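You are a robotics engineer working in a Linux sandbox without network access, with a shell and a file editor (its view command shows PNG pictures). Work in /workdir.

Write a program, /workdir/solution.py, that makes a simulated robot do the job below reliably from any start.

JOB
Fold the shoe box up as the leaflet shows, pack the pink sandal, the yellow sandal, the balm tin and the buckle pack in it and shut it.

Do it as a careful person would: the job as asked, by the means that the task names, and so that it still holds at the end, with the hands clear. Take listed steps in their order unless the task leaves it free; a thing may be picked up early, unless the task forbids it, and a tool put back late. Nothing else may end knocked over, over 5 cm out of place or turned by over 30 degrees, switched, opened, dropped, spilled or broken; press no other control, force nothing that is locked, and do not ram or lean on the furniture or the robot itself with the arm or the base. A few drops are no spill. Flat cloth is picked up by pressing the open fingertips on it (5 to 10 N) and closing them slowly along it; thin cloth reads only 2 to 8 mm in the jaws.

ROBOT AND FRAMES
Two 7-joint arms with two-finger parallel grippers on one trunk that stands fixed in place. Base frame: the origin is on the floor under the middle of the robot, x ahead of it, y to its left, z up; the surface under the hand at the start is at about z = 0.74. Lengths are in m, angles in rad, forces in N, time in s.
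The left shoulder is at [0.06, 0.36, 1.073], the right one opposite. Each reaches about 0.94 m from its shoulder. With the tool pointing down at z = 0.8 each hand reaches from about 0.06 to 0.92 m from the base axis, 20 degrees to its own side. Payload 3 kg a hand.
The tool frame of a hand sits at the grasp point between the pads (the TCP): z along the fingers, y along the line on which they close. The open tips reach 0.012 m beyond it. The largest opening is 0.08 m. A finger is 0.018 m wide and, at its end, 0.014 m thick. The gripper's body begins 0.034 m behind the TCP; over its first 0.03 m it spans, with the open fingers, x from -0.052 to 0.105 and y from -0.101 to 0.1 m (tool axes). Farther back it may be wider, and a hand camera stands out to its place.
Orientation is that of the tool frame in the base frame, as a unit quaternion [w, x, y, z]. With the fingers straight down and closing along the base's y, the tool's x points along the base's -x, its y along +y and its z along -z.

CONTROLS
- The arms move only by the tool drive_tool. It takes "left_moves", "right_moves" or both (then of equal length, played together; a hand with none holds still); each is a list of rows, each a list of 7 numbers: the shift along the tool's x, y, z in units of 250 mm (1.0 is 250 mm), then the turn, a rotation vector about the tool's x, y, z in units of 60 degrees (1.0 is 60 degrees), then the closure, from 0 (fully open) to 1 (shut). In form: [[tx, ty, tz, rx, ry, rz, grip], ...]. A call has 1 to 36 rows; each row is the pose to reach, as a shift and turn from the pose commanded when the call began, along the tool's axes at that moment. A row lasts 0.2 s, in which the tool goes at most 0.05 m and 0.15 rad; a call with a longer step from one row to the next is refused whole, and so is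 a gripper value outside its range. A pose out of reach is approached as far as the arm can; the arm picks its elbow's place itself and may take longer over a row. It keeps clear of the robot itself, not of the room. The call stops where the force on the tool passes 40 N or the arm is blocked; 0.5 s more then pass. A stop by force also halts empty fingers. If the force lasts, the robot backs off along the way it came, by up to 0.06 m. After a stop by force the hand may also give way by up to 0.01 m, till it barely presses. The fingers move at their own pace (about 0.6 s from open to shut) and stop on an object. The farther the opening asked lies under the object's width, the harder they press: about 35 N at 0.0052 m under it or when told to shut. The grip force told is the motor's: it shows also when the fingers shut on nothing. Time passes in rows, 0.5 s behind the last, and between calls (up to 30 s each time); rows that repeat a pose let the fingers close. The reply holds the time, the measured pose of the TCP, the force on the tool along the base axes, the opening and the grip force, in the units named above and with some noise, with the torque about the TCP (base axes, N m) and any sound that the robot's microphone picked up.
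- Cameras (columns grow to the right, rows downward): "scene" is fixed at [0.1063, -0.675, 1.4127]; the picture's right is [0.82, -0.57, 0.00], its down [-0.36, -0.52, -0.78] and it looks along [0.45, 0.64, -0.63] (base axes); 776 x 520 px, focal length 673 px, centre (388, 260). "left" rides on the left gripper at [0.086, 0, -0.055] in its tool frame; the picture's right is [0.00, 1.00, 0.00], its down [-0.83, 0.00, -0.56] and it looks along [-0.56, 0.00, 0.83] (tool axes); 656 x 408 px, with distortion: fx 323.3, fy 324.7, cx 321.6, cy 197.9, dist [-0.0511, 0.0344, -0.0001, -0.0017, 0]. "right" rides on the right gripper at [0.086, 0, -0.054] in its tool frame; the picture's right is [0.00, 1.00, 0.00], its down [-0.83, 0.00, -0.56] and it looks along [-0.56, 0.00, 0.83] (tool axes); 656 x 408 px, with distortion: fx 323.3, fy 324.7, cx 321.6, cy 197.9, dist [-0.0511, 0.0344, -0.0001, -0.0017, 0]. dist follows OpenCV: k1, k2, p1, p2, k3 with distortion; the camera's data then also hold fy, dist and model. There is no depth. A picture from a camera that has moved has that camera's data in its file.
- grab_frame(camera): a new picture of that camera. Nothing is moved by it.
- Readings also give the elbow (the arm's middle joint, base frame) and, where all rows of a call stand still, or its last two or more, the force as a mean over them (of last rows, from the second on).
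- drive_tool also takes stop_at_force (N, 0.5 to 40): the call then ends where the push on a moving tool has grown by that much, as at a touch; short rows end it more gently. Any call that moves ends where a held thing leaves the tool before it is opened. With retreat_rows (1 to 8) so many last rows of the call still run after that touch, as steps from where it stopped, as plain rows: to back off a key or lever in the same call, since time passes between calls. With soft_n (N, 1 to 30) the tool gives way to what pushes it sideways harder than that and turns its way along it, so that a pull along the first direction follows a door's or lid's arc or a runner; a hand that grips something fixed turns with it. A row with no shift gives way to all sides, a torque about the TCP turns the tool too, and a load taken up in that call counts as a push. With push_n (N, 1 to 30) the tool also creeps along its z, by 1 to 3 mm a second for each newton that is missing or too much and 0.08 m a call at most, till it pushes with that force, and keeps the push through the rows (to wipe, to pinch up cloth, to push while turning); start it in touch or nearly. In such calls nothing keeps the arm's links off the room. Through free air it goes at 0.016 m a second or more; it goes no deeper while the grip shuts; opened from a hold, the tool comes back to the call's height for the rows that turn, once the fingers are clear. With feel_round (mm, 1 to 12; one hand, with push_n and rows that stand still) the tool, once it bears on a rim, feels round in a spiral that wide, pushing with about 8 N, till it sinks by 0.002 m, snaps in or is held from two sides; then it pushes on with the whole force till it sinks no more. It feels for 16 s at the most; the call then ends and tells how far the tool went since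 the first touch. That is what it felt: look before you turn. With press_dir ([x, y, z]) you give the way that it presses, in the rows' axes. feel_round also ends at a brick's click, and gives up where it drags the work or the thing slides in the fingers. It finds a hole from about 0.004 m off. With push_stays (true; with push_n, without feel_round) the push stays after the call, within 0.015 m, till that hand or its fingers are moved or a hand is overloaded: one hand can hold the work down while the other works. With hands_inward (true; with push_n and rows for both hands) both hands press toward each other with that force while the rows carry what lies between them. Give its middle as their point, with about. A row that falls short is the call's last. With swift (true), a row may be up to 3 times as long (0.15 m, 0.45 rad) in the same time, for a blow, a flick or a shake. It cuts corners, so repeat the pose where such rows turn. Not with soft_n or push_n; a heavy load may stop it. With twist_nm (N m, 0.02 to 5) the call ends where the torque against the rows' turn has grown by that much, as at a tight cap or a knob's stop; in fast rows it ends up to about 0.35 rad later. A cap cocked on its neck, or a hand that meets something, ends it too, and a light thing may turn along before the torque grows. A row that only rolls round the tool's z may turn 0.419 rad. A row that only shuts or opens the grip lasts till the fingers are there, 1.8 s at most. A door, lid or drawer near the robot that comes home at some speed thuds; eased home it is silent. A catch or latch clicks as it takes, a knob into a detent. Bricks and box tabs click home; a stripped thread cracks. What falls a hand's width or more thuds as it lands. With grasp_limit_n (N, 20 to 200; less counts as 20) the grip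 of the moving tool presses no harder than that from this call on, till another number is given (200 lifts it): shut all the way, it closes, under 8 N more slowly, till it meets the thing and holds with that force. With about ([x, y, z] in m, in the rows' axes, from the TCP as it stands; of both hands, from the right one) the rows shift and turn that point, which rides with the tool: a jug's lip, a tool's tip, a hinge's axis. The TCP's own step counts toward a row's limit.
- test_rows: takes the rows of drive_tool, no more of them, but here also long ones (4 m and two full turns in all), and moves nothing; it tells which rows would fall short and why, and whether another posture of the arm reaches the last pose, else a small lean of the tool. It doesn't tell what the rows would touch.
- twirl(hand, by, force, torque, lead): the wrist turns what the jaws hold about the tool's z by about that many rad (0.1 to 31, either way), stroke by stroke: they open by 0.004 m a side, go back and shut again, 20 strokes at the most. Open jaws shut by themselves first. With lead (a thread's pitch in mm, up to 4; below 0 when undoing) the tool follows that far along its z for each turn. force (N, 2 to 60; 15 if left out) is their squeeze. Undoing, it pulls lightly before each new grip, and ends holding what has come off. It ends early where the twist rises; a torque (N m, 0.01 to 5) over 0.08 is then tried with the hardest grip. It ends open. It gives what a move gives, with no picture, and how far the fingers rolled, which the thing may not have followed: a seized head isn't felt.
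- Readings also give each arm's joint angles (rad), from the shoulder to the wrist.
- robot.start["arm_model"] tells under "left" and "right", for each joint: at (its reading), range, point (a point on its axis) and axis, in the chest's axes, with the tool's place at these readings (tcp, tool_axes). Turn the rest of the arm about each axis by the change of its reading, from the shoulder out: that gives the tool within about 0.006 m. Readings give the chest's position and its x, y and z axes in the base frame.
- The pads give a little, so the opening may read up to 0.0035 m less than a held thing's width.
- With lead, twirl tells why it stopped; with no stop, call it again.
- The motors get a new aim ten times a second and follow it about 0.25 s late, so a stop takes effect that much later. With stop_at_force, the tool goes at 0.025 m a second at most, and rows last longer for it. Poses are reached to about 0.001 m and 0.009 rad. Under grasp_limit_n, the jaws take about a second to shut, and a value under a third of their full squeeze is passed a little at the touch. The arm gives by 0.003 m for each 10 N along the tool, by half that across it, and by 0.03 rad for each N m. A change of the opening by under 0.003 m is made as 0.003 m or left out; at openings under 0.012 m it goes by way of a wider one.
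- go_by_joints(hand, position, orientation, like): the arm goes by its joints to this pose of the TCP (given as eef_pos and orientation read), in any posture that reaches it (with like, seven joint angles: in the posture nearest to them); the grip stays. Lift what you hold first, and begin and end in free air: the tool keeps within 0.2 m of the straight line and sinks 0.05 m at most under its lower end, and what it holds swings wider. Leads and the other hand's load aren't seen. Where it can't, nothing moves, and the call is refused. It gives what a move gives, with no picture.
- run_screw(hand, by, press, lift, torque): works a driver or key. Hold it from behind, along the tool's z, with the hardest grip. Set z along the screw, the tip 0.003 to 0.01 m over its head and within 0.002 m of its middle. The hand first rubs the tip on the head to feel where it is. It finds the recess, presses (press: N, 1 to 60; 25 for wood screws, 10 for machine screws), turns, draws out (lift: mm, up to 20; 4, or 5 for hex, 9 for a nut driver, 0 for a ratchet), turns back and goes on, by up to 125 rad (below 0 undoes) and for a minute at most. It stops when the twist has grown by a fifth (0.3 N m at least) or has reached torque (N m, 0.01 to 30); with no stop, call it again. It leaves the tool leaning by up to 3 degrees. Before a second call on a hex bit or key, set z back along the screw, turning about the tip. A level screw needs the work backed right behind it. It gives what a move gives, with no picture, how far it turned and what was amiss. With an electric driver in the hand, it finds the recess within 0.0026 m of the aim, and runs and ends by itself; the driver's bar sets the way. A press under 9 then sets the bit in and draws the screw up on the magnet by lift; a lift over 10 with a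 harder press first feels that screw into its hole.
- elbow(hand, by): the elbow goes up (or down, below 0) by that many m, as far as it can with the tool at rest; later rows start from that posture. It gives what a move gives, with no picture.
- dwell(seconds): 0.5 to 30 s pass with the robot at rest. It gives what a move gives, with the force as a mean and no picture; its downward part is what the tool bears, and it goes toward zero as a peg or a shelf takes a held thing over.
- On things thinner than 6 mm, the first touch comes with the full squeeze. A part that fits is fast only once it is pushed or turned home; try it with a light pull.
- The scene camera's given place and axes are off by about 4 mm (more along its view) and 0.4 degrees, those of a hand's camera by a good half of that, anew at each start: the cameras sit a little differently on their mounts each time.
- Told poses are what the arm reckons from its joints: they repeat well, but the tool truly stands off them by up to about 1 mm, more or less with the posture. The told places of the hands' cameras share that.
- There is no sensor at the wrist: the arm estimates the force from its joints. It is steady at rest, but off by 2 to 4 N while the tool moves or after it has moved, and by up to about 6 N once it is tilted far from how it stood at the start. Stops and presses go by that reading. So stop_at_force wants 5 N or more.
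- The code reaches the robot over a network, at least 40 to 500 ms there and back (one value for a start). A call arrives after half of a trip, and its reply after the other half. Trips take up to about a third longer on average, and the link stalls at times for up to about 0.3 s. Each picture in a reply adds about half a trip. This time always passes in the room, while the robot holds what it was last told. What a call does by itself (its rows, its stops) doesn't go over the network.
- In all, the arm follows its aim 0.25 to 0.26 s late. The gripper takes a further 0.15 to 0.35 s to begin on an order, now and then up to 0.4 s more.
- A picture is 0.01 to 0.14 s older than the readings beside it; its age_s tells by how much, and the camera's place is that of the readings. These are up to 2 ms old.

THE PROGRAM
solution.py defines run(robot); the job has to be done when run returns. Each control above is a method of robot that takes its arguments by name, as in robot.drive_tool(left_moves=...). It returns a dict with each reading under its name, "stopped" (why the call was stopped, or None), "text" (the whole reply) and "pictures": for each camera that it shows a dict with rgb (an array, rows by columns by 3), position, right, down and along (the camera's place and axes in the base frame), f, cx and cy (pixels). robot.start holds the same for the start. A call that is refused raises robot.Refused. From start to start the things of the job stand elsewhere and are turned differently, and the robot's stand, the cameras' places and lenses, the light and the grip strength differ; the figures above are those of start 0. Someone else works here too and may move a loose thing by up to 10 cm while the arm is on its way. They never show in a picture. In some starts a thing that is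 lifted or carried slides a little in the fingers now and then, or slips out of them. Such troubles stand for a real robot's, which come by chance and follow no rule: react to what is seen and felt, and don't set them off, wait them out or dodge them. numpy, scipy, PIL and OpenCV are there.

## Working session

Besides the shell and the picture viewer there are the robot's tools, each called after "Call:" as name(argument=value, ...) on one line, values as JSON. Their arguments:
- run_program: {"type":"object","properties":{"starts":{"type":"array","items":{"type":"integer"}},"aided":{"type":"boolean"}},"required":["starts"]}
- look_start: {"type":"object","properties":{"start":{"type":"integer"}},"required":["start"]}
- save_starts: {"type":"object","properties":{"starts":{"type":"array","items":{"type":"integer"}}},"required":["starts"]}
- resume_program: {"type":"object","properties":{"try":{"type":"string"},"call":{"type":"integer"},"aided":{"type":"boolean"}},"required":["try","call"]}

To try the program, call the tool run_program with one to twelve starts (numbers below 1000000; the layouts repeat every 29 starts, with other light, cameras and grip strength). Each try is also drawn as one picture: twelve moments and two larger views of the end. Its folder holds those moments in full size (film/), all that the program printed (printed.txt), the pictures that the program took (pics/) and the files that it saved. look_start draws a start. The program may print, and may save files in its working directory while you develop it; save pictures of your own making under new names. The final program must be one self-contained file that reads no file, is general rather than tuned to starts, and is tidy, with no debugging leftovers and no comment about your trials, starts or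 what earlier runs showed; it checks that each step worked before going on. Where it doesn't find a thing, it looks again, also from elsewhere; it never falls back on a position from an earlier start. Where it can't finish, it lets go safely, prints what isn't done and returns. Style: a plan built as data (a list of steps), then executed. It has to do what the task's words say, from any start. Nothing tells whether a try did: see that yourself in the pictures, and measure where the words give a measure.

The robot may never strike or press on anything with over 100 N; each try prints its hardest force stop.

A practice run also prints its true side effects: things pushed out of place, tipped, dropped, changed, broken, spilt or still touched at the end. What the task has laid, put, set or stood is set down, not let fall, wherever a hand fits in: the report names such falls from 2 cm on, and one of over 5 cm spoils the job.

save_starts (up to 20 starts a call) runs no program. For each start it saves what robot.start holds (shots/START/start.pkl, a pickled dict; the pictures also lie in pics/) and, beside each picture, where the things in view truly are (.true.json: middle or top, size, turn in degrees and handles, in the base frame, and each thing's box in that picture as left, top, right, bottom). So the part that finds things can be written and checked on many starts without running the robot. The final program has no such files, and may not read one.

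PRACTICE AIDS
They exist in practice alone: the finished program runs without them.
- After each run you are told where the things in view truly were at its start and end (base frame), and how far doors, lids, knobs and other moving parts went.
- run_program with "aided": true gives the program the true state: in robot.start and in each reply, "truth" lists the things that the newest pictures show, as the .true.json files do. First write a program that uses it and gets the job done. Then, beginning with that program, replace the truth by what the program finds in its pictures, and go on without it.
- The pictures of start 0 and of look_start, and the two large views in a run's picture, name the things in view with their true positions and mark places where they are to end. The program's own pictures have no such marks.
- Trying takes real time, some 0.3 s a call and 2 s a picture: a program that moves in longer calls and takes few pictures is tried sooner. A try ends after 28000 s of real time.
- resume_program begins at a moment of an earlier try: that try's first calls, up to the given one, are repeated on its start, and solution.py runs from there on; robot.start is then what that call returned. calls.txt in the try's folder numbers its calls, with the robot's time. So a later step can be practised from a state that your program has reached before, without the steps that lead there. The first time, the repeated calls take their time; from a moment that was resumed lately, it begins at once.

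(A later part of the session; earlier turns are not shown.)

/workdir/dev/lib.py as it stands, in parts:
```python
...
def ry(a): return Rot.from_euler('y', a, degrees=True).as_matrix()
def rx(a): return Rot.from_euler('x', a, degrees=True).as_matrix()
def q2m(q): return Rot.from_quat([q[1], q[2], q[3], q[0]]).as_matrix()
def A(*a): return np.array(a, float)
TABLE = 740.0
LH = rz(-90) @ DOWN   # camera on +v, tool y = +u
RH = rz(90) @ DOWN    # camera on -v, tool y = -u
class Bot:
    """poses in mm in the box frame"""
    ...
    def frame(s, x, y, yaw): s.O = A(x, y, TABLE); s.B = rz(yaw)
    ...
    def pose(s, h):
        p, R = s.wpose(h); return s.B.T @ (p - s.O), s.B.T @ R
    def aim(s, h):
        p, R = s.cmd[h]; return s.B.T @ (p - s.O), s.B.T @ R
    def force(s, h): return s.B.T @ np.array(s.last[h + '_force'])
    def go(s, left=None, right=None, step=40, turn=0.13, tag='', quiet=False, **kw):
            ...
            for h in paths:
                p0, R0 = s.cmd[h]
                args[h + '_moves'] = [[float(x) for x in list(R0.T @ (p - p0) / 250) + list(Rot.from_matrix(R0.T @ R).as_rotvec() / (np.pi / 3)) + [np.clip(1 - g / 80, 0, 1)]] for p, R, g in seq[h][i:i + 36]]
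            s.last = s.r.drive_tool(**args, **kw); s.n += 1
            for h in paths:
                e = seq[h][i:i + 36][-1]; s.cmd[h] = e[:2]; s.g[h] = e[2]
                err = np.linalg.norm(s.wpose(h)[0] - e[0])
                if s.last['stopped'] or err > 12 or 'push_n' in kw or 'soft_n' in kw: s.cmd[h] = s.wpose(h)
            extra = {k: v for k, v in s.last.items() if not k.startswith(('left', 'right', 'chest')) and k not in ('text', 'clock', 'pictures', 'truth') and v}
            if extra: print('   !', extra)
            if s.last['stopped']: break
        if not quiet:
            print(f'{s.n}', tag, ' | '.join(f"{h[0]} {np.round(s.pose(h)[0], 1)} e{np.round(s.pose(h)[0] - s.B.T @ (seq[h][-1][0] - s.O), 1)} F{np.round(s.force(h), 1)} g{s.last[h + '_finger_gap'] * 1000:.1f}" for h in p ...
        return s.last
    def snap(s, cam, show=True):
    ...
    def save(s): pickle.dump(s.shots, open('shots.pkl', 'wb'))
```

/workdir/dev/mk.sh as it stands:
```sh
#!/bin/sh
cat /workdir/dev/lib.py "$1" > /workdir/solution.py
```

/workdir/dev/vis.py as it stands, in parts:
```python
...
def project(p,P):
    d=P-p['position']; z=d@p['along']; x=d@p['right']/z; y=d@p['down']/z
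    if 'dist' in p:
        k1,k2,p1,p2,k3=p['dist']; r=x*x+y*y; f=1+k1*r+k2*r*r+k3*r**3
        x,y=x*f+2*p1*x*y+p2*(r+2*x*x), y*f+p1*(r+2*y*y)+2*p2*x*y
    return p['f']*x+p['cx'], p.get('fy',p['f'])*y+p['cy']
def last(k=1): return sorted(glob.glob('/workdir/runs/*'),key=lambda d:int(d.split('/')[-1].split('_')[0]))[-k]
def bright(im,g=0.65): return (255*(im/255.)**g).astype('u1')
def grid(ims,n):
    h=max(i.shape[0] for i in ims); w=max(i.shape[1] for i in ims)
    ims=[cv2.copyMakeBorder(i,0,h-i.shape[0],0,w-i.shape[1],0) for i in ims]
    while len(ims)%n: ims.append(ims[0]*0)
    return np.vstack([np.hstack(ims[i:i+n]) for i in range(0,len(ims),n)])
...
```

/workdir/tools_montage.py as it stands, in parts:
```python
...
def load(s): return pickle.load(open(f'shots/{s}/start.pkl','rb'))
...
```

View /workdir/tmp/a.png

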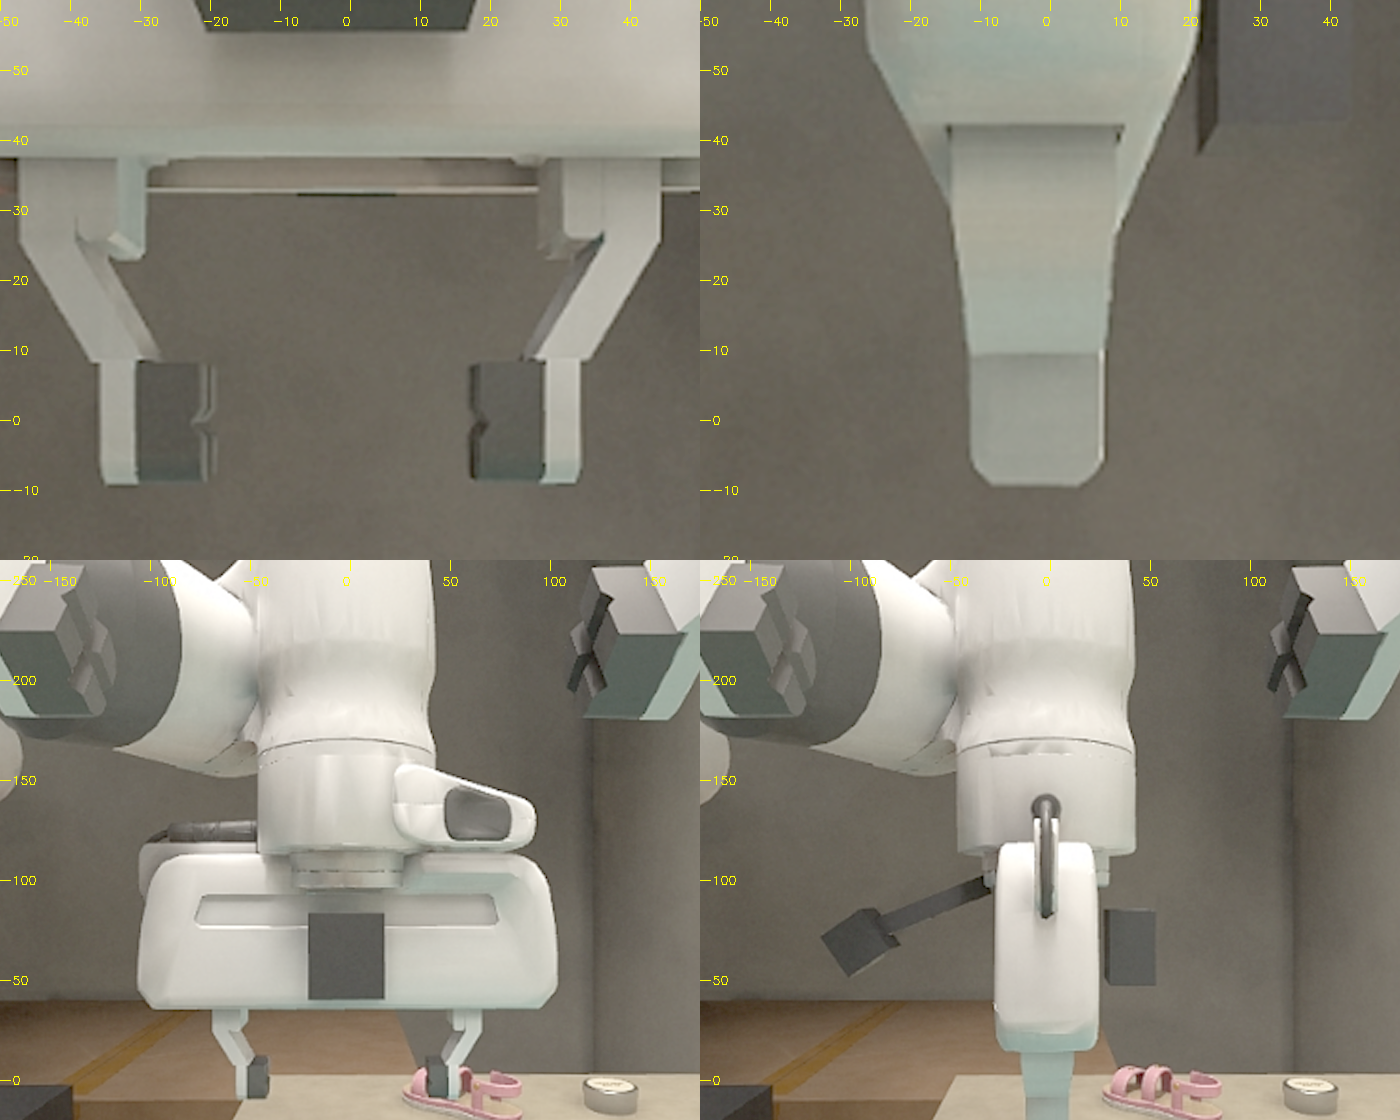

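```bash
cd /workdir; cat > dev/e2.py <<'E'
def sd(a): return np.sin(np.radians(a))
def cd(a): return np.cos(np.radians(a))
def run(robot):
    b = Bot(robot); b.frame(520, 83, -1)
    Rr = rx(12) @ RH
    Rl = ry(-3.5) @ LH          # near finger lower
    def tcp(corner, R, y): return corner - R @ A(0, y, 9)
    b.go(left=[(A(-120, 150, 200), Rl, 80), (A(-122, 50, 40), Rl, 80)], right=[(A(0, -150, 200), Rr, 0), (A(-30, -65, 40), Rr, 0)])
    b.go(right=(A(-30, -65, 18), Rr))
    b.go(right=(A(-30, -65, 8), Rr), stop_at_force=6, step=2, tag='touch')
    p = b.pose('right')[0]
    b.go(right=[(A(-30, -65, p[2] - 3), Rr)] * 3, tag='press')
    b.go(left=(tcp(A(-162, 50, 6), Rl, -40), Rl))
    b.go(left=(tcp(A(-162, 50, -4), Rl, -40), Rl), stop_at_force=5, step=2, tag='touch')
    b.snap('left'); b.snap('right')
    z0 = (b.pose('left')[0] + Rl @ A(0, -40, 9))[2]
    print('corner z', z0)
    b.go(left=[(tcp(A(-162, 50, z0 + 1.2), Rl, -40), Rl)] * 3)
    for u in (-158, -157, -156, -155):
        b.go(left=[(tcp(A(u, 50, z0 + 1.2), Rl, -40), Rl)] * 3, tag=f'u{u}')
    def arc(a, r=48.5): return (tcp(A(-106.5 - r * cd(a), 50, z0 + 1.2 + r * sd(a) - 8 * max(0, a - 20) / 70), Rl, -40), Rl)
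    b.go(left=[arc(a) for a in (3, 6, 9, 12, 12, 12)], tag='12'); b.snap('right')
    b.go(left=[arc(a) for a in (16, 20, 25, 30, 30, 30)], tag='30'); b.snap('right')
    b.go(left=[arc(a) for a in (36, 42, 48, 54, 60, 60, 60)], tag='60'); b.snap('right')
    b.go(left=[arc(a) for a in (70, 80, 90, 90, 90)], tag='90'); b.snap('right')
    b.go(left=[arc(a) for a in (80, 60, 40)], tag='back'); b.snap('right'); b.snap('scene')
    b.go(left=[arc(a) for a in (60, 80, 90, 100, 110, 120, 120, 120)], tag='120'); b.snap('right')
    b.go(left=[arc(a) for a in (100, 80, 60, 50)], tag='back'); b.snap('right'); b.snap('scene')
    robot.dwell(seconds=20); b.snap('right')
    b.save()
E
dev/mk.sh dev/e2.py
```

```text
(no output)
```

Call:
run_program(starts=[6], aided=true)

```text
start 6: the program ran to its end; ended at 50 s after 31 calls; force stops 0; side effects: bx box is still touched; picture: runs/006_start6/film.png
truly, at the start (base frame, m): shoe box middle [0.52, 0.083, 0.741], turned 179.0 degrees; pink sandal middle [0.551, 0.42, 0.76], turned 135.0 degrees; shoe box inside top [0.52, 0.081, 0.743], turned 179.0 degrees; yellow sandal middle [0.431, -0.363, 0.76], turned -143.0 degrees; balm tin middle [0.694, 0.428, 0.75], turned -2.0 degrees; buckle pack middle [0.591, -0.322, 0.751], turned -34.0 degrees; shoe box inner wall middle [0.523, 0.245, 0.741], turned to -0.0 degrees (shut 90.0, open 0.0); shoe box wall top middle [0.522, 0.217, 0.741], turned to -0.0 degrees (shut 90.0, open 0.0); shoe box lid flap middle [0.514, -0.221, 0.741], turned to 0.0 degrees (shut 90.0, open 0.0); shoe box front wall middle [0.522, 0.189, 0.741], turned to -0.0 degrees (shut 90.0, open 0.0); shoe box left lid wing middle [0.637, -0.13, 0.741], turned to 0.0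 degrees (shut 90.0, open 0.0); shoe box lid middle [0.516, -0.124, 0.741], turned to 0.0 degrees (shut 90.0, open 0.0); shoe box left front ear middle [0.653, 0.188, 0.741], turned to -0.0 degrees (shut 90.0, open 0.0); shoe box right front ear middle [0.391, 0.193, 0.741], turned to -0.0 degrees (shut 90.0, open 0.0); shoe box left back ear middle [0.649, -0.025, 0.741], turned to 0.0 degrees (shut 90.0, open 0.0); shoe box back wall middle [0.518, -0.023, 0.741], turned to -0.0 degrees (shut 90.0, open 0.0)
truly, at the end (base frame, m): shoe box middle [0.522, 0.084, 0.741], turned 179.0 degrees; shoe box inside top [0.522, 0.082, 0.743], turned 179.0 degrees; yellow sandal middle [0.431, -0.363, 0.76], turned -143.0 degrees; balm tin middle [0.694, 0.428, 0.75], turned -2.0 degrees; buckle pack middle [0.591, -0.322, 0.751], turned -34.0 degrees; shoe box back wall middle [0.52, -0.023, 0.741], turned to -0.0 degrees (shut 90.0, open 0.0); shoe box right side middle [0.391, 0.087, 0.742], turned to 0.0 degrees (shut 90.0, open 0.0); shoe box right front ear middle [0.393, 0.194, 0.742], turned to -0.0 degrees (shut 90.0, open 0.0); shoe box right back ear middle [0.389, -0.019, 0.742], turned to 0.0 degrees (shut 90.0, open 0.0); shoe box front wall middle [0.524, 0.19, 0.742], turned to 0.0 degrees (shut 90.0, open 0.0); shoe box wall top middle [0.525, 0.218, 0.741], turned to -0.0 degrees (shut 90.0, open 0.0); shoe box lid middle [0.518, -0.124, 0.741], turned to 0.0 degrees (shut 90.0, open 0.0); shoe box left back ear middle [0.651, -0.025, 0.742], turned to 0.0 degrees (shut 90.0, open 0.0); shoe box right lid wing middle [0.397, -0.124, 0.742], turned to 0.0 degrees (shut 90.0, open 0.0); shoe box left side middle [0.653, 0.081, 0.742], turned to 0.0 degrees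 (shut 90.0, open 0.0); shoe box left lid wing middle [0.638, -0.129, 0.742], turned to 0.0 degrees (shut 90.0, open 0.0)
truly, parts that move: shoe box inner wall turns from 90 (shut) to 0 (open) degrees: -0 at the start, -0 to -0 on the way, -0 at the end; shoe box wall top turns from 90 (shut) to 0 (open) degrees: -0 at the start, -0 to -0 on the way, -0 at the end; shoe box lid flap turns from 90 (shut) to 0 (open) degrees: 0 at the start, 0 to 0 on the way, 0 at the end; shoe box front wall turns from 90 (shut) to 0 (open) degrees: -0 at the start, -0 to -0 on the way, 0 at the end; shoe box left lid wing turns from 90 (shut) to 0 (open) degrees: 0 at the start, 0 to 0 on the way, 0 at the end; shoe box lid turns from 90 (shut) to 0 (open) degrees: 0 at the start, 0 to 0 on the way, 0 at the end; shoe box left front ear turns from 90 (shut) to 0 (open) degrees: -0 at the start, -0 to -0 on the way, 0 at the end; shoe box right front ear turns from 90 (shut) to 0 (open) degrees: -0 at the start, -0 to -0 on the way, -0 at the end
7] F[0.2 0.6 0.6] g0.0
2  r [-30.3 -64.7  18.4] e[-0.3  0.3  0.4] F[1.6 1.1 0.3] g0.0
   ! {'stopped': "stopped in row 2 (right hand): the force on the tool changed by as much as was asked; the commanded pose now lies on the row's line, as far along as the tool got", 'stopped in row 2 (right hand)': "the force on the tool changed by as much as was asked; the commanded pose now lies on the row's line, as far along as the tool got"}
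3 touch r [-30.4 -64.9  17.5] e[-0.4  0.1  9.5] F[1.7 0.9 0.8] g0.0
4 press r [-30.1 -64.7  17.4] e[-0.1  0.3  2.9] F[-2.4  0.1  7.3] g0.0
5  l [-122.9   50.5   17.2] e[-0.3  0.5 -0.2] F[ 0.  -0.8  0.2] g80.0
   ! {'stopped': "stopped in row 3 (left hand): the force on the tool changed by as much as was asked; the commanded pose now lies on the row's line, as far along as the tool got", 'stopped in row 3 (left hand)': "the force on the tool changed by as much as was asked; the commanded pose now lies on the row's line, as far along as the tool got"}
6 touch l [-123.1   50.2   15.4] e[-0.5  0.2  8. ] F[ 0.3 -0.9 -0.3] g80.0
7   [left] box [0. 0. 1.] yaw 179.0 tilt 0
8   [right] box [0. 0. 1.] yaw 179.0 tilt 0
corner z 3.9748452328089012
9  l [-122.    49.7   16.5] e[ 0.6 -0.3 -0.1] F[ 0.7 -0.7  0.1] g80.0
10 u-158 l [-118.1   49.8   16.5] e[ 0.5 -0.2 -0.1] F[ 0.2 -0.9 -0.1] g80.0
11 u-157 l [-117.3   49.6   16.4] e[ 0.3 -0.4 -0.2] F[-0.3 -0.4 -0.2] g80.0
12 u-156 l [-115.8   49.9   16.5] e[ 0.8 -0.1 -0.1] F[ 0.  -0.5 -0.3] g80.0
13 u-155 l [-115.8   49.9   16.5] e[-0.2 -0.1 -0.1] F[ 0.  -0.5 -0.4] g80.0
14 12 l [-113.7   50.3   26.5] e[ 0.9  0.3 -0.2] F[-0.3 -1.  -1.1] g80.0
15   [right] box [2. 0. 1.] yaw 179.0 tilt 0
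16 30 l [-108.2   49.9   39.7] e[ 0.9 -0.1 -0. ] F[-1.  -0.5 -0.8] g80.0
17   [right] box [2. 0. 1.] yaw 179.0 tilt 0
18 60 l [-90.7  50.3  54.1] e[0.7 0.3 0.1] F[-0.8 -0.5  1. ] g80.0
19   [right] box [2. 0. 1.] yaw 179.0 tilt 0
20 90 l [-66.9  49.8  57.2] e[ 0.2 -0.2  0.1] F[ 0.1  0.  -0.2] g80.0
21   [right] box [2. 0. 1.] yaw 179.0 tilt 0
22 back l [-103.9   50.4   45.8] e[0.4 0.4 0.3] F[ 0.9  0.  -0.3] g80.0
23   [right] box [2. 0. 1.] yaw 179.0 tilt 0
24   [scene] box [2. 0. 1.] yaw 179.0 tilt 0
25 120 l [-42.2  50.4  46.9] e[ 0.7  0.4 -0.3] F[-0.7  0.1 -0.3] g80.0
26   [right] box [2. 1. 1.] yaw 179.0 tilt 0
27 back l [-98.2  50.5  50.5] e[0.1 0.5 0.2] F[-0.   0.6  1. ] g80.0
28   [right] box [2. 1. 1.] yaw 179.0 tilt 0
29   [scene] box [2. 1. 1.] yaw 179.0 tilt 0
30   [right] box [2. 1. 1.] yaw 179.0 tilt 0
```

```bash
cd /workdir; python3 dev/vis.py 2 0 1 2 3; head -c 600 runs/006_start6/printed.txt
```

```text
1  l [-122.3   49.9   40.2] e[-0.3 -0.1  0.2] F[-0.3 -0.3  0.1] g80.0 | r [-30.2 -64.6  40.7] e[-0.2  0.4  0.7] F[0.2 0.6 0.6] g0.0
2  r [-30.3 -64.7  18.4] e[-0.3  0.3  0.4] F[1.6 1.1 0.3] g0.0
   ! {'stopped': "stopped in row 2 (right hand): the force on the tool changed by as much as was asked; the commanded pose now lies on the row's line, as far along as the tool got", 'stopped in row 2 (right hand)': "the force on the tool changed by as much as was asked; the commanded pose now lies on the row's line, as far along as the tool got"}
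3 touch r [-30.4 -64.9  17.5] e[-0.4  0.1  9.5] F[1.7 0.
```

View /workdir/tmp/a.png

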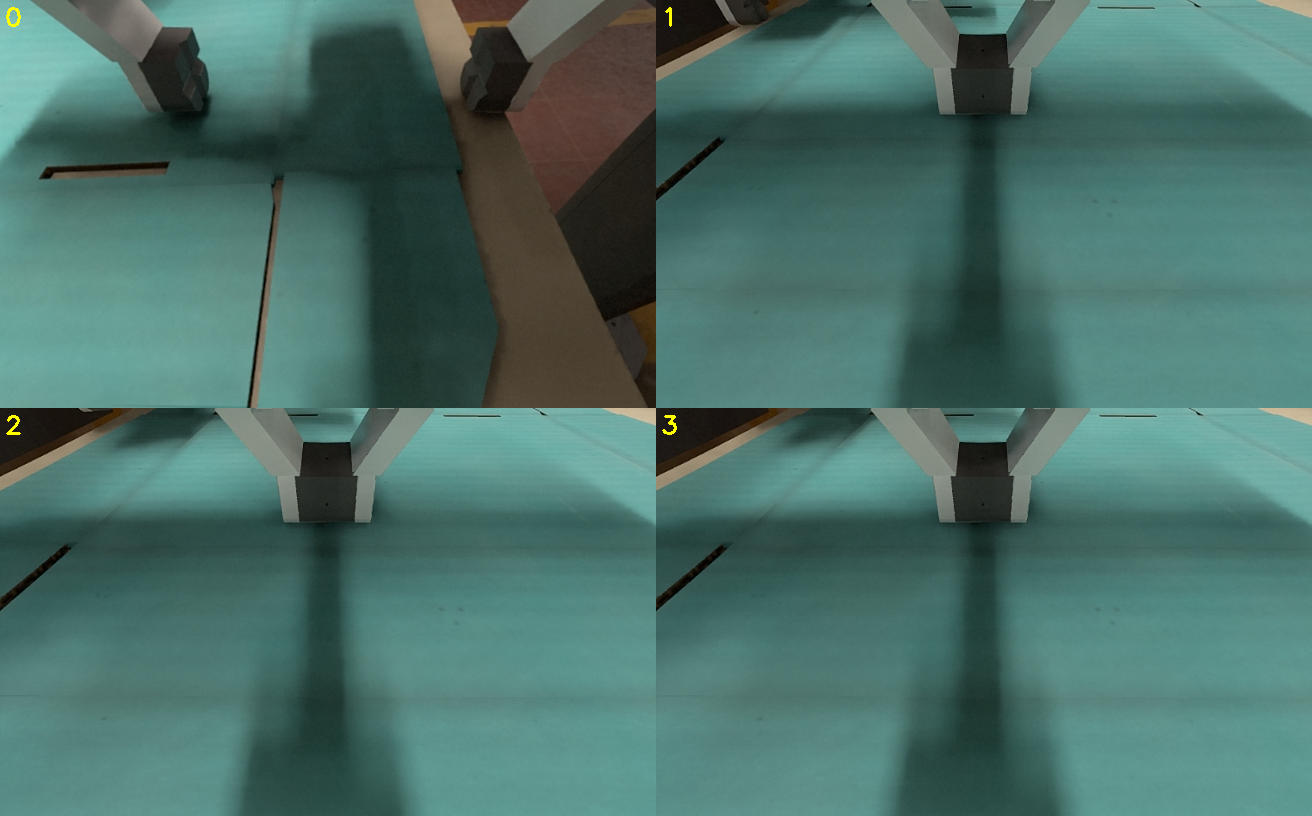

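```bash
cd /workdir; python3 - <<'E'
s=open('dev/lib.py').read()
s=s.replace("""            extra = {k: v for k, v in s.last.items() if not k.startswith(('left', 'right', 'chest')) and k not in ('text', 'clock', 'pictures', 'truth') and v}
            if extra: print('   !', extra)""","""            extra = {k: str(v)[:70] for k, v in s.last.items() if not k.startswith(('left', 'right', 'chest', 'stopped ')) and k not in ('text', 'clock', 'pictures', 'truth') and v}
            if extra: print('   !', extra)""")
s=s.replace("""e{np.round(s.pose(h)[0] - s.B.T @ (seq[h][-1][0] - s.O), 1)} F""","""e{np.round(s.pose(h)[0] - s.aim(h)[0], 1)} F""").replace("""* 1000:.1f}" for h in paths))""","""* 1000:.1f}" if h in paths else f"{h[0]} z{s.pose(h)[0][2]:.1f} F{np.round(s.force(h), 1)}" for h in ('left', 'right')))""")
s=s.replace("def A(*a)","def sd(a): return np.sin(np.radians(a))\ndef cd(a): return np.cos(np.radians(a))\ndef A(*a)")
open('dev/lib.py','w').write(s)
E
cat > dev/e2.py <<'E'
def run(robot):
    b = Bot(robot); b.frame(520, 83, -1)
    Rr = rx(8) @ RH
    Rl = ry(-3) @ LH          # near finger lower
    def tcp(corner, R, y): return corner - R @ A(0, y, 12)
    b.go(left=[(A(-120, 150, 200), Rl, 80), (A(-122, 50, 40), Rl, 80)], right=[(A(0, -150, 200), Rr, 0), (A(-30, -65, 40), Rr, 0)], quiet=True)
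    b.go(right=(A(-30, -65, 18), Rr))
    b.go(right=[(A(-30, -65, 18), Rr)] * 6, push_n=20, push_stays=True, tag='press')
    b.go(left=(tcp(A(-162, 50, 4), Rl, -40), Rl))
    b.go(left=(tcp(A(-162, 50, -4), Rl, -40), Rl), stop_at_force=5, step=2, tag='touch')
    z0 = (b.pose('left')[0] + Rl @ A(0, -40, 12))[2]
    print('corner z', z0)
    b.go(left=[(tcp(A(-162, 50, z0 + .3), Rl, -40), Rl)] * 3)
    for u in (-158, -157, -156, -155):
        b.go(left=[(tcp(A(u, 50, z0 + .3), Rl, -40), Rl)] * 3, tag=f'u{u}')
    def arc(a, r=48.5): return (tcp(A(-106.5 - r * cd(a), 50, z0 + .3 + r * sd(a) - 8 * max(0, a - 20) / 70), Rl, -40), Rl)
    b.go(left=[arc(a) for a in (3, 6, 9, 12, 12, 12)], tag='12'); b.snap('left')
    b.go(left=[arc(a) for a in (16, 20, 25, 30, 30, 30)], tag='30'); b.snap('left')
    b.go(left=[arc(a) for a in (36, 42, 48, 54, 60, 60, 60)], tag='60'); b.snap('left')
    b.go(left=[arc(a) for a in (70, 80, 90, 90, 90)], tag='90'); b.snap('left')
    b.go(left=[arc(a) for a in (80, 60, 40)], tag='back'); b.snap('left')
    b.go(left=[arc(a) for a in (60, 80, 90, 100, 110, 120, 120, 120)], tag='120'); b.snap('left')
    b.go(left=[arc(a) for a in (100, 80, 60, 50)], tag='back'); b.snap('left')
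    robot.dwell(seconds=20); b.snap('left')
    b.save()
E
dev/mk.sh dev/e2.py
```

```text
(no output)
```

Call:
run_program(starts=[6], aided=true)

```text
start 6: the program ran to its end; ended at 49 s after 26 calls; force stops 0; side effects: bx box is still touched; picture: runs/007_start6/film.png
truly, at the start (base frame, m): shoe box middle [0.52, 0.083, 0.741], turned 179.0 degrees; pink sandal middle [0.551, 0.42, 0.76], turned 135.0 degrees; shoe box inside top [0.52, 0.081, 0.743], turned 179.0 degrees; yellow sandal middle [0.431, -0.363, 0.76], turned -143.0 degrees; balm tin middle [0.694, 0.428, 0.75], turned -2.0 degrees; buckle pack middle [0.591, -0.322, 0.751], turned -34.0 degrees; shoe box inner wall middle [0.523, 0.245, 0.741], turned to -0.0 degrees (shut 90.0, open 0.0); shoe box wall top middle [0.522, 0.217, 0.741], turned to -0.0 degrees (shut 90.0, open 0.0); shoe box lid flap middle [0.514, -0.221, 0.741], turned to 0.0 degrees (shut 90.0, open 0.0); shoe box front wall middle [0.522, 0.189, 0.741], turned to -0.0 degrees (shut 90.0, open 0.0); shoe box left lid wing middle [0.637, -0.13, 0.741], turned to 0.0 degrees (shut 90.0, open 0.0); shoe box lid middle [0.516, -0.124, 0.741], turned to 0.0 degrees (shut 90.0, open 0.0); shoe box left front ear middle [0.653, 0.188, 0.741], turned to -0.0 degrees (shut 90.0, open 0.0); shoe box right front ear middle [0.391, 0.193, 0.741], turned to -0.0 degrees (shut 90.0, open 0.0); shoe box left back ear middle [0.649, -0.025, 0.741], turned to 0.0 degrees (shut 90.0, open 0.0); shoe box back wall middle [0.518, -0.023, 0.741], turned to -0.0 degrees (shut 90.0, open 0.0)
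truly, at the end (base frame, m): shoe box middle [0.522, 0.086, 0.741], turned 179.0 degrees; shoe box inside top [0.522, 0.084, 0.743], turned 179.0 degrees; yellow sandal middle [0.431, -0.363, 0.76], turned -143.0 degrees; buckle pack middle [0.591, -0.322, 0.751], turned -34.0 degrees; shoe box back wall middle [0.52, -0.021, 0.742], turned to 0.0 degrees (shut 90.0, open 0.0); shoe box right side middle [0.391, 0.088, 0.742], turned to 0.0 degrees (shut 90.0, open 0.0); shoe box right front ear middle [0.393, 0.195, 0.742], turned to -0.0 degrees (shut 90.0, open 0.0); shoe box right back ear middle [0.389, -0.018, 0.742], turned to 0.0 degrees (shut 90.0, open 0.0); shoe box front wall middle [0.524, 0.192, 0.742], turned to -0.0 degrees (shut 90.0, open 0.0); shoe box wall top middle [0.525, 0.22, 0.742], turned to -0.0 degrees (shut 90.0, open 0.0); shoe box lid middle [0.518, -0.122, 0.742], turned to -0.0 degrees (shut 90.0, open 0.0); shoe box left back ear middle [0.651, -0.023, 0.742], turned to 0.0 degrees (shut 90.0, open 0.0); shoe box right lid wing middle [0.397, -0.123, 0.742], turned to 0.0 degrees (shut 90.0, open 0.0); shoe box left side middle [0.653, 0.083, 0.742], turned to 0.0 degrees (shut 90.0, open 0.0); shoe box left lid wing middle [0.639, -0.127, 0.742], turned to 0.0 degrees (shut 90.0, open 0.0); shoe box lid flap middle [0.516, -0.218, 0.742], turned to 0.0 degrees (shut 90.0, open 0.0)
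truly, parts that move: shoe box inner wall turns from 90 (shut) to 0 (open) degrees: -0 at the start, -0 to -0 on the way, 0 at the end; shoe box wall top turns from 90 (shut) to 0 (open) degrees: -0 at the start, -0 to -0 on the way, -0 at the end; shoe box lid flap turns from 90 (shut) to 0 (open) degrees: 0 at the start, 0 to 0 on the way, 0 at the end; shoe box front wall turns from 90 (shut) to 0 (open) degrees: -0 at the start, -0 to -0 on the way, -0 at the end; shoe box left lid wing turns from 90 (shut) to 0 (open) degrees: 0 at the start, 0 to 0 on the way, 0 at the end; shoe box lid turns from 90 (shut) to 0 (open) degrees: 0 at the start, 0 to 0 on the way, -0 at the end; shoe box left front ear turns from 90 (shut) to 0 (open) degrees: -0 at the start, -0 to -0 on the way, -0 at the end; shoe box right front ear turns from 90 (shut) to 0 (open) degrees: -0 at the start, -0 to -0 on the way, -0 at the end
2  l z40.2 F[0.3 0.  0.5] | r [-30.3 -65.3  17.8] e[-0.3 -0.3 -0.2] F[ 1.9  1.7 -0.3] g0.0
3 press l z40.3 F[0.5 0.  0.3] | r [-29.3 -64.   16.7] e[0. 0. 0.] F[-3.8 -5.5 20.6] g0.0
4  l [-122.6   49.9   18.3] e[ 0.1 -0.1  0.2] F[ 0.1 -1.4 -0.2] g80.0 | r z16.7 F[-3.7 -5.  19.5]
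   ! {'stopped': 'stopped in row 3 (left hand): the force on the tool changed by as much'}
5 touch l [-123.3   49.7   14.9] e[0. 0. 0.] F[-0.3 -0.7 -0.6] g80.0 | r z16.7 F[-3.1 -4.9 18.5]
corner z 0.8230073332273378
6  l [-122.3   49.9   15.1] e[ 0.4 -0.1 -0.1] F[-0.3 -0.4 -1. ] g80.0 | r z16.7 F[-2.8 -4.5 18.4]
7 u-158 l [-118.7   50.5   15.7] e[-0.   0.5  0.5] F[-0.5 -1.2 -0.7] g80.0 | r z16.7 F[-2.5 -4.3 18.2]
8 u-157 l [-117.2   50.4   15.3] e[0.5 0.4 0.1] F[-1.4 -1.1 -0.9] g80.0 | r z16.7 F[-2.4 -3.5 19.8]
9 u-156 l [-117.2   50.4   15.3] e[-0.5  0.4  0.1] F[-1.5 -1.2 -0.9] g80.0 | r z16.5 F[-2.2 -3.3 19.7]
10 u-155 l [-115.3   50.2   15.2] e[0.4 0.2 0. ] F[-0.7 -0.5  0. ] g80.0 | r z16.5 F[-2.  -3.  19.5]
11 12 l [-114.3   50.2   25.4] e[0.3 0.2 0.1] F[-0.2 -1.1 -1.7] g80.0 | r z16.5 F[-1.7 -2.7 19.4]
12   [left] box [1. 2. 1.] yaw 179.0 tilt 0
13 30 l [-108.6   49.8   38.5] e[ 0.6 -0.2  0.2] F[-0.8 -0.6 -0.4] g80.0 | r z16.5 F[-1.6 -2.6 19.3]
14   [left] box [1. 2. 1.] yaw 179.0 tilt 0
15 60 l [-91.4  50.2  52.9] e[0.  0.2 0.3] F[ 0.3  0.1 -0.4] g80.0 | r z16.5 F[-1.3 -2.3 19. ]
16   [left] box [2. 2. 1.] yaw 179.0 tilt 0
17 90 l [-66.9  50.2  55.7] e[0.3 0.2 0. ] F[-0.5  0.4 -0.4] g80.0 | r z16.5 F[-1.2 -2.2 19. ]
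18   [left] box [2. 2. 1.] yaw 179.0 tilt 0
19 back l [-104.4   50.3   44.2] e[-0.1  0.3  0.1] F[ 0.7 -0.5  0.3] g80.0 | r z16.5 F[-0.8 -2.2 18.7]
20   [left] box [2. 2. 1.] yaw 179.0 tilt 0
21 120 l [-42.9  50.5  45.3] e[ 0.   0.5 -0.5] F[-1.7 -0.5  0.6] g80.0 | r z16.5 F[-0.8 -1.9 18.6]
22   [left] box [2. 2. 1.] yaw 179.0 tilt 0
23 back l [-98.1  50.4  48.6] e[ 0.3  0.4 -0.3] F[ 0.3 -0.9 -0.7] g80.0 | r z16.5 F[-0.5 -1.9 18.4]
24   [left] box [2. 2. 1.] yaw 179.0 tilt 0
25   [left] box [2. 3. 1.] yaw 179.0 tilt 0
```

```bash
cd /workdir; python3 - <<'E'
s=open('dev/e2.py').read()
a=s.index("    for u in (-158"); c=s.index("    b.go(left=[arc(a) for a in (3,")
s=s[:a]+"""    b.go(left=(tcp(A(-145, 50, z0 + .1), Rl, -40), Rl), stop_at_force=5, step=2, tag='edge')
    e = b.pose('left')[0] + Rl @ A(0, -40, 12); print('edge', e); b.snap('left')
    b.go(left=[(tcp(A(e[0] + 1.5, 50, z0 + .1), Rl, -40), Rl)] * 3, tag='load')
    def arc(a, r=48.5): return (tcp(A(e[0] + 50 - r * cd(a), 50, z0 + .3 + r * sd(a) - 8 * max(0, a - 20) / 70), Rl, -40), Rl)
"""+s[c:]
open('dev/e2.py','w').write(s)
E
dev/mk.sh dev/e2.py
```

```text
(no output)
```

Call:
run_program(starts=[6], aided=true)

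```text
start 6: the program ran to its end; ended at 47 s after 25 calls; force stops 0; side effects: bx box is still touched; picture: runs/008_start6/film.png
truly, at the start (base frame, m): shoe box middle [0.52, 0.083, 0.741], turned 179.0 degrees; pink sandal middle [0.551, 0.42, 0.76], turned 135.0 degrees; shoe box inside top [0.52, 0.081, 0.743], turned 179.0 degrees; yellow sandal middle [0.431, -0.363, 0.76], turned -143.0 degrees; balm tin middle [0.694, 0.428, 0.75], turned -2.0 degrees; buckle pack middle [0.591, -0.322, 0.751], turned -34.0 degrees; shoe box inner wall middle [0.523, 0.245, 0.741], turned to -0.0 degrees (shut 90.0, open 0.0); shoe box wall top middle [0.522, 0.217, 0.741], turned to -0.0 degrees (shut 90.0, open 0.0); shoe box lid flap middle [0.514, -0.221, 0.741], turned to 0.0 degrees (shut 90.0, open 0.0); shoe box front wall middle [0.522, 0.189, 0.741], turned to -0.0 degrees (shut 90.0, open 0.0); shoe box left lid wing middle [0.637, -0.13, 0.741], turned to 0.0 degrees (shut 90.0, open 0.0); shoe box lid middle [0.516, -0.124, 0.741], turned to 0.0 degrees (shut 90.0, open 0.0); shoe box left front ear middle [0.653, 0.188, 0.741], turned to -0.0 degrees (shut 90.0, open 0.0); shoe box right front ear middle [0.391, 0.193, 0.741], turned to -0.0 degrees (shut 90.0, open 0.0); shoe box left back ear middle [0.649, -0.025, 0.741], turned to 0.0 degrees (shut 90.0, open 0.0); shoe box back wall middle [0.518, -0.023, 0.741], turned to -0.0 degrees (shut 90.0, open 0.0)
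truly, at the end (base frame, m): shoe box middle [0.522, 0.085, 0.741], turned 179.0 degrees; shoe box inside top [0.522, 0.083, 0.743], turned 179.0 degrees; yellow sandal middle [0.431, -0.363, 0.76], turned -143.0 degrees; buckle pack middle [0.591, -0.322, 0.751], turned -34.0 degrees; shoe box back wall middle [0.52, -0.021, 0.741], turned to 0.0 degrees (shut 90.0, open 0.0); shoe box right side middle [0.391, 0.088, 0.742], turned to 0.0 degrees (shut 90.0, open 0.0); shoe box right front ear middle [0.393, 0.195, 0.742], turned to -0.0 degrees (shut 90.0, open 0.0); shoe box right back ear middle [0.389, -0.018, 0.742], turned to 0.0 degrees (shut 90.0, open 0.0); shoe box front wall middle [0.524, 0.191, 0.742], turned to -0.0 degrees (shut 90.0, open 0.0); shoe box wall top middle [0.524, 0.219, 0.742], turned to -0.0 degrees (shut 90.0, open 0.0); shoe box lid middle [0.518, -0.122, 0.742], turned to -0.0 degrees (shut 90.0, open 0.0); shoe box left back ear middle [0.651, -0.023, 0.742], turned to 0.0 degrees (shut 90.0, open 0.0); shoe box right lid wing middle [0.397, -0.123, 0.742], turned to 0.0 degrees (shut 90.0, open 0.0); shoe box left side middle [0.653, 0.083, 0.742], turned to 0.0 degrees (shut 90.0, open 0.0); shoe box left lid wing middle [0.639, -0.127, 0.742], turned to -0.0 degrees (shut 90.0, open 0.0); shoe box lid flap middle [0.516, -0.219, 0.742], turned to 0.0 degrees (shut 90.0, open 0.0)
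truly, parts that move: shoe box inner wall turns from 90 (shut) to 0 (open) degrees: -0 at the start, -0 to -0 on the way, 0 at the end; shoe box wall top turns from 90 (shut) to 0 (open) degrees: -0 at the start, -0 to -0 on the way, -0 at the end; shoe box lid flap turns from 90 (shut) to 0 (open) degrees: 0 at the start, 0 to 0 on the way, 0 at the end; shoe box front wall turns from 90 (shut) to 0 (open) degrees: -0 at the start, -0 to -0 on the way, -0 at the end; shoe box left lid wing turns from 90 (shut) to 0 (open) degrees: 0 at the start, 0 to 0 on the way, -0 at the end; shoe box lid turns from 90 (shut) to 0 (open) degrees: 0 at the start, 0 to 0 on the way, -0 at the end; shoe box left front ear turns from 90 (shut) to 0 (open) degrees: -0 at the start, -0 to -0 on the way, -0 at the end; shoe box right front ear turns from 90 (shut) to 0 (open) degrees: -0 at the start, -0 to -0 on the way, -0 at the end
2  l z40.2 F[0.3 0.  0.5] | r [-30.3 -65.3  17.8] e[-0.3 -0.3 -0.2] F[ 1.9  1.7 -0.3] g0.0
3 press l z40.3 F[ 0.4 -0.1  0.3] | r [-29.4 -63.9  16.7] e[0. 0. 0.] F[-1.8 -4.6 19. ] g0.0
4  l [-123.3   50.1   17.6] e[-0.6  0.1 -0.5] F[-0.1 -1.4 -0.1] g80.0 | r z16.7 F[-1.4 -3.8 18.4]
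   ! {'stopped': 'stopped in row 3 (left hand): the force on the tool changed by as much'}
5 touch l [-123.4   49.7   14.9] e[0. 0. 0.] F[-0.5 -1.3 -0.7] g80.0 | r z16.7 F[-1.3 -4.1 18.5]
corner z 0.8230073332273378
6  l [-122.5   50.    15.1] e[ 0.2 -0.  -0.1] F[-0.7 -0.9 -0.8] g80.0 | r z16.7 F[-1.2 -3.8 18.5]
   ! {'stopped': 'stopped in row 5 (left hand): the force on the tool changed by as much'}
7 edge l [-116.8   49.8   15.1] e[0. 0. 0.] F[-0.5 -1.7  0.1] g80.0 | r z16.7 F[-1.2 -3.9 18.8]
edge [-156.10353244   49.7693767     1.02300733]
8   [left] box [1. 1. 1.] yaw 179.0 tilt 0
9 load l [-115.3   50.    15.1] e[-0.  -0.   0.1] F[-0.7 -0.9  2. ] g80.0 | r z16.7 F[-1.3 -3.4 20.5]
10 12 l [-113.8   50.4   25.2] e[ 0.4  0.4 -0.1] F[ 0.1 -1.  -1.6] g80.0 | r z16.6 F[-1.  -2.9 20.2]
11   [left] box [1. 1. 1.] yaw 179.0 tilt 0
12 30 l [-108.6   50.6   37.9] e[ 0.2  0.6 -0.4] F[-0.1 -1.3 -1.3] g80.0 | r z16.6 F[-0.7 -2.7 20. ]
13   [left] box [1. 1. 1.] yaw 179.0 tilt 0
14 60 l [-90.7  49.9  52.6] e[ 0.4 -0.1 -0. ] F[-0.6 -0.5  0. ] g80.0 | r z16.6 F[-0.4 -2.5 19.8]
15   [left] box [1. 2. 1.] yaw 179.0 tilt 0
16 90 l [-67.   50.1  55.6] e[-0.2  0.1 -0.1] F[0.6 0.2 0. ] g80.0 | r z16.6 F[-0.2 -2.2 19.6]
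17   [left] box [1. 2. 1.] yaw 179.0 tilt 0
18 back l [-103.4   50.2   44.3] e[0.5 0.2 0.2] F[-0.2  0.2  0.3] g80.0 | r z16.6 F[ 0.3 -2.3 19.2]
19   [left] box [1. 2. 1.] yaw 179.0 tilt 0
20 120 l [-42.8  50.   45.9] e[-0.2 -0.   0.1] F[ 0.6 -0.6  0.2] g80.0 | r z16.6 F[ 0.1 -1.8 19.5]
21   [left] box [1. 2. 1.] yaw 179.0 tilt 0
22 back l [-97.6  50.7  49.2] e[0.4 0.7 0.3] F[-0.9 -0.5  0.7] g80.0 | r z16.6 F[ 0.6 -1.8 19.2]
23   [left] box [1. 2. 1.] yaw 179.0 tilt 0
24   [left] box [2. 2. 1.] yaw 179.0 tilt 0
```

```bash
cd /workdir; cat > tmp/top.py <<'E'
import sys; sys.path.insert(0,'/workdir/dev')
from vis import *
ims=[]
for s in [int(a) for a in sys.argv[1:]]:
    p=pickle.load(open(f'/workdir/shots/{s}/start.pkl','rb'))['pictures']['scene']
    sc=0.45
    X,Y=np.meshgrid(np.arange(1100,150,-1/sc),np.arange(650,-750,-1/sc),indexing='ij')
    u,v=project(p,np.stack([X,Y,0*X+740],-1)/1000)
    im=bright(cv2.remap(p['rgb'],u.astype('f4'),v.astype('f4'),cv2.INTER_LINEAR)[:,:,::-1]).copy()
    for x in range(200,1100,100): cv2.putText(im,f'-{x}',(0,int((1100-x)*sc)+4),0,0.4,(0,255,255))
    for y in range(-700,650,100): cv2.putText(im,f'|{y}',(int((650-y)*sc)-2,12),0,0.35,(0,255,255))
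    cv2.putText(im,str(s),(40,50),0,1,(0,0,255),2)
    ims.append(im)
cv2.imwrite('/workdir/tmp/a.png',grid(ims,3))
E
python3 tmp/top.py 6 21 5 27 15 23 4 10 26
```

```text
(no output)
```

View /workdir/tmp/a.png

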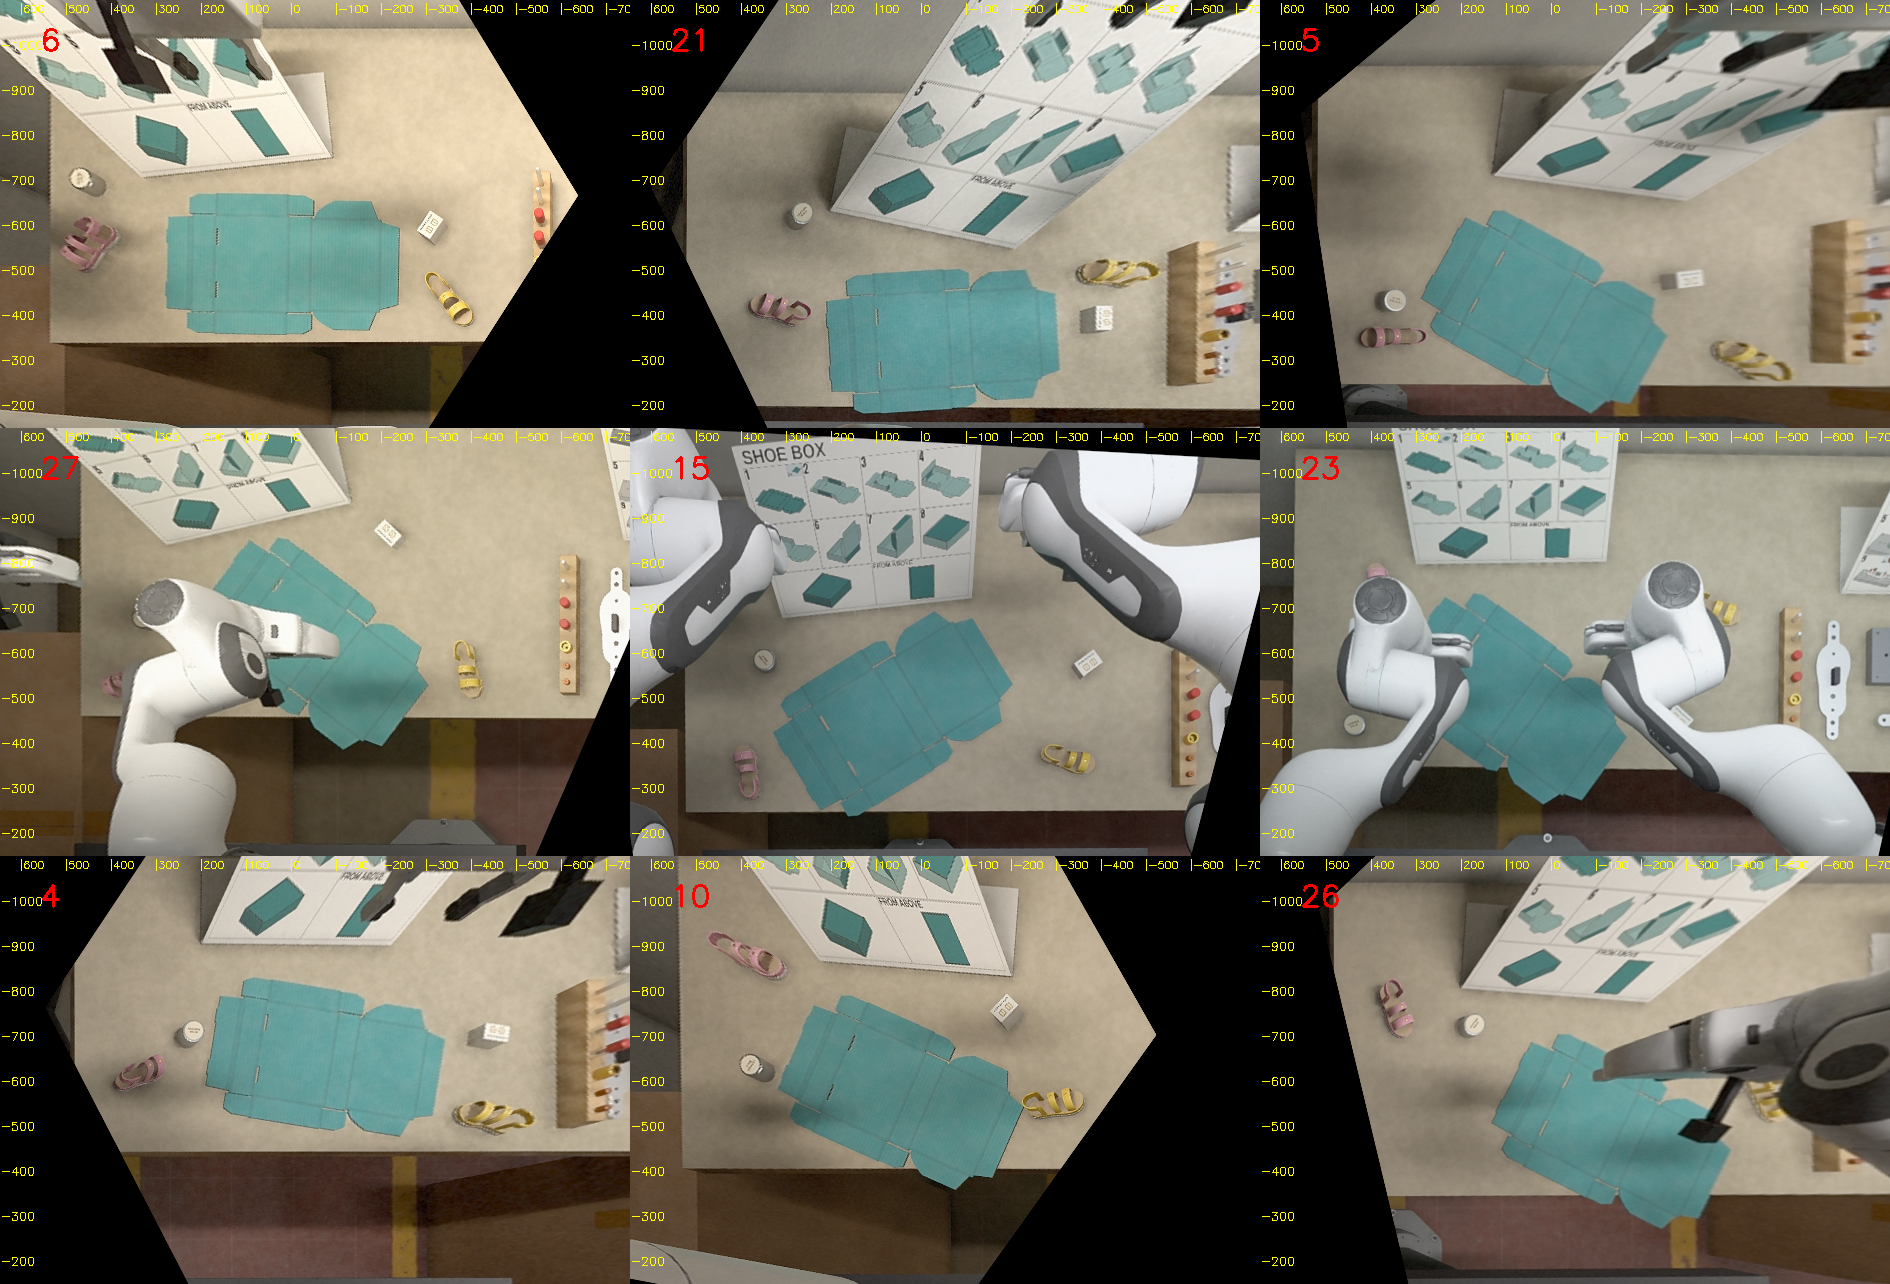

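```bash
cd /workdir; cat > dev/e3.py <<'E'
def run(robot):
    b = Bot(robot); b.frame(0, 0, 0)
    def probe(R, pt, at, g, tag):
        p = at - R @ pt
        b.go(left=[(p + A(0, 0, 25), R, g), (p + A(0, 0, 4), R, g)], quiet=True)
        b.go(left=[(p + A(0, 0, 4), R, g)] * 12, push_n=8, press_dir=list(R.T @ A(0, 0, -1)), quiet=True)
        P, Q = b.pose('left'); n = Q.T @ A(0, 0, -1)
        print(tag, np.round(n, 3), round(P[2], 2), 'F', b.force('left').round(1), 'pred', round(float(n @ pt), 2))
        b.go(left=(P + A(0, 0, 30), R, g), quiet=True)
    b.go(left=(A(420, 380, 120), LH), quiet=True)
    for t in (0, 4, 10, 20, 35): probe(ry(-t) @ LH, A(0, -54, 12), A(365, 380, 0), 80, f'outer {t}')
    for t in (4, 10, 20, 30, 40): probe(ry(-t) @ LH, A(0, 40, 12), A(370, 380, 0), 80, f'inner {t}')
    b.go(left=(A(420, 380, 120), LH, 0), quiet=True)
    for t in (-12, 0, 5, 12, 25, 38): probe(rx(t) @ LH, A(-9 * np.sign(t), 0, 12), A(400, 380, 0), 0, f'side {t}')
E
dev/mk.sh dev/e3.py
```

```text
(no output)
```

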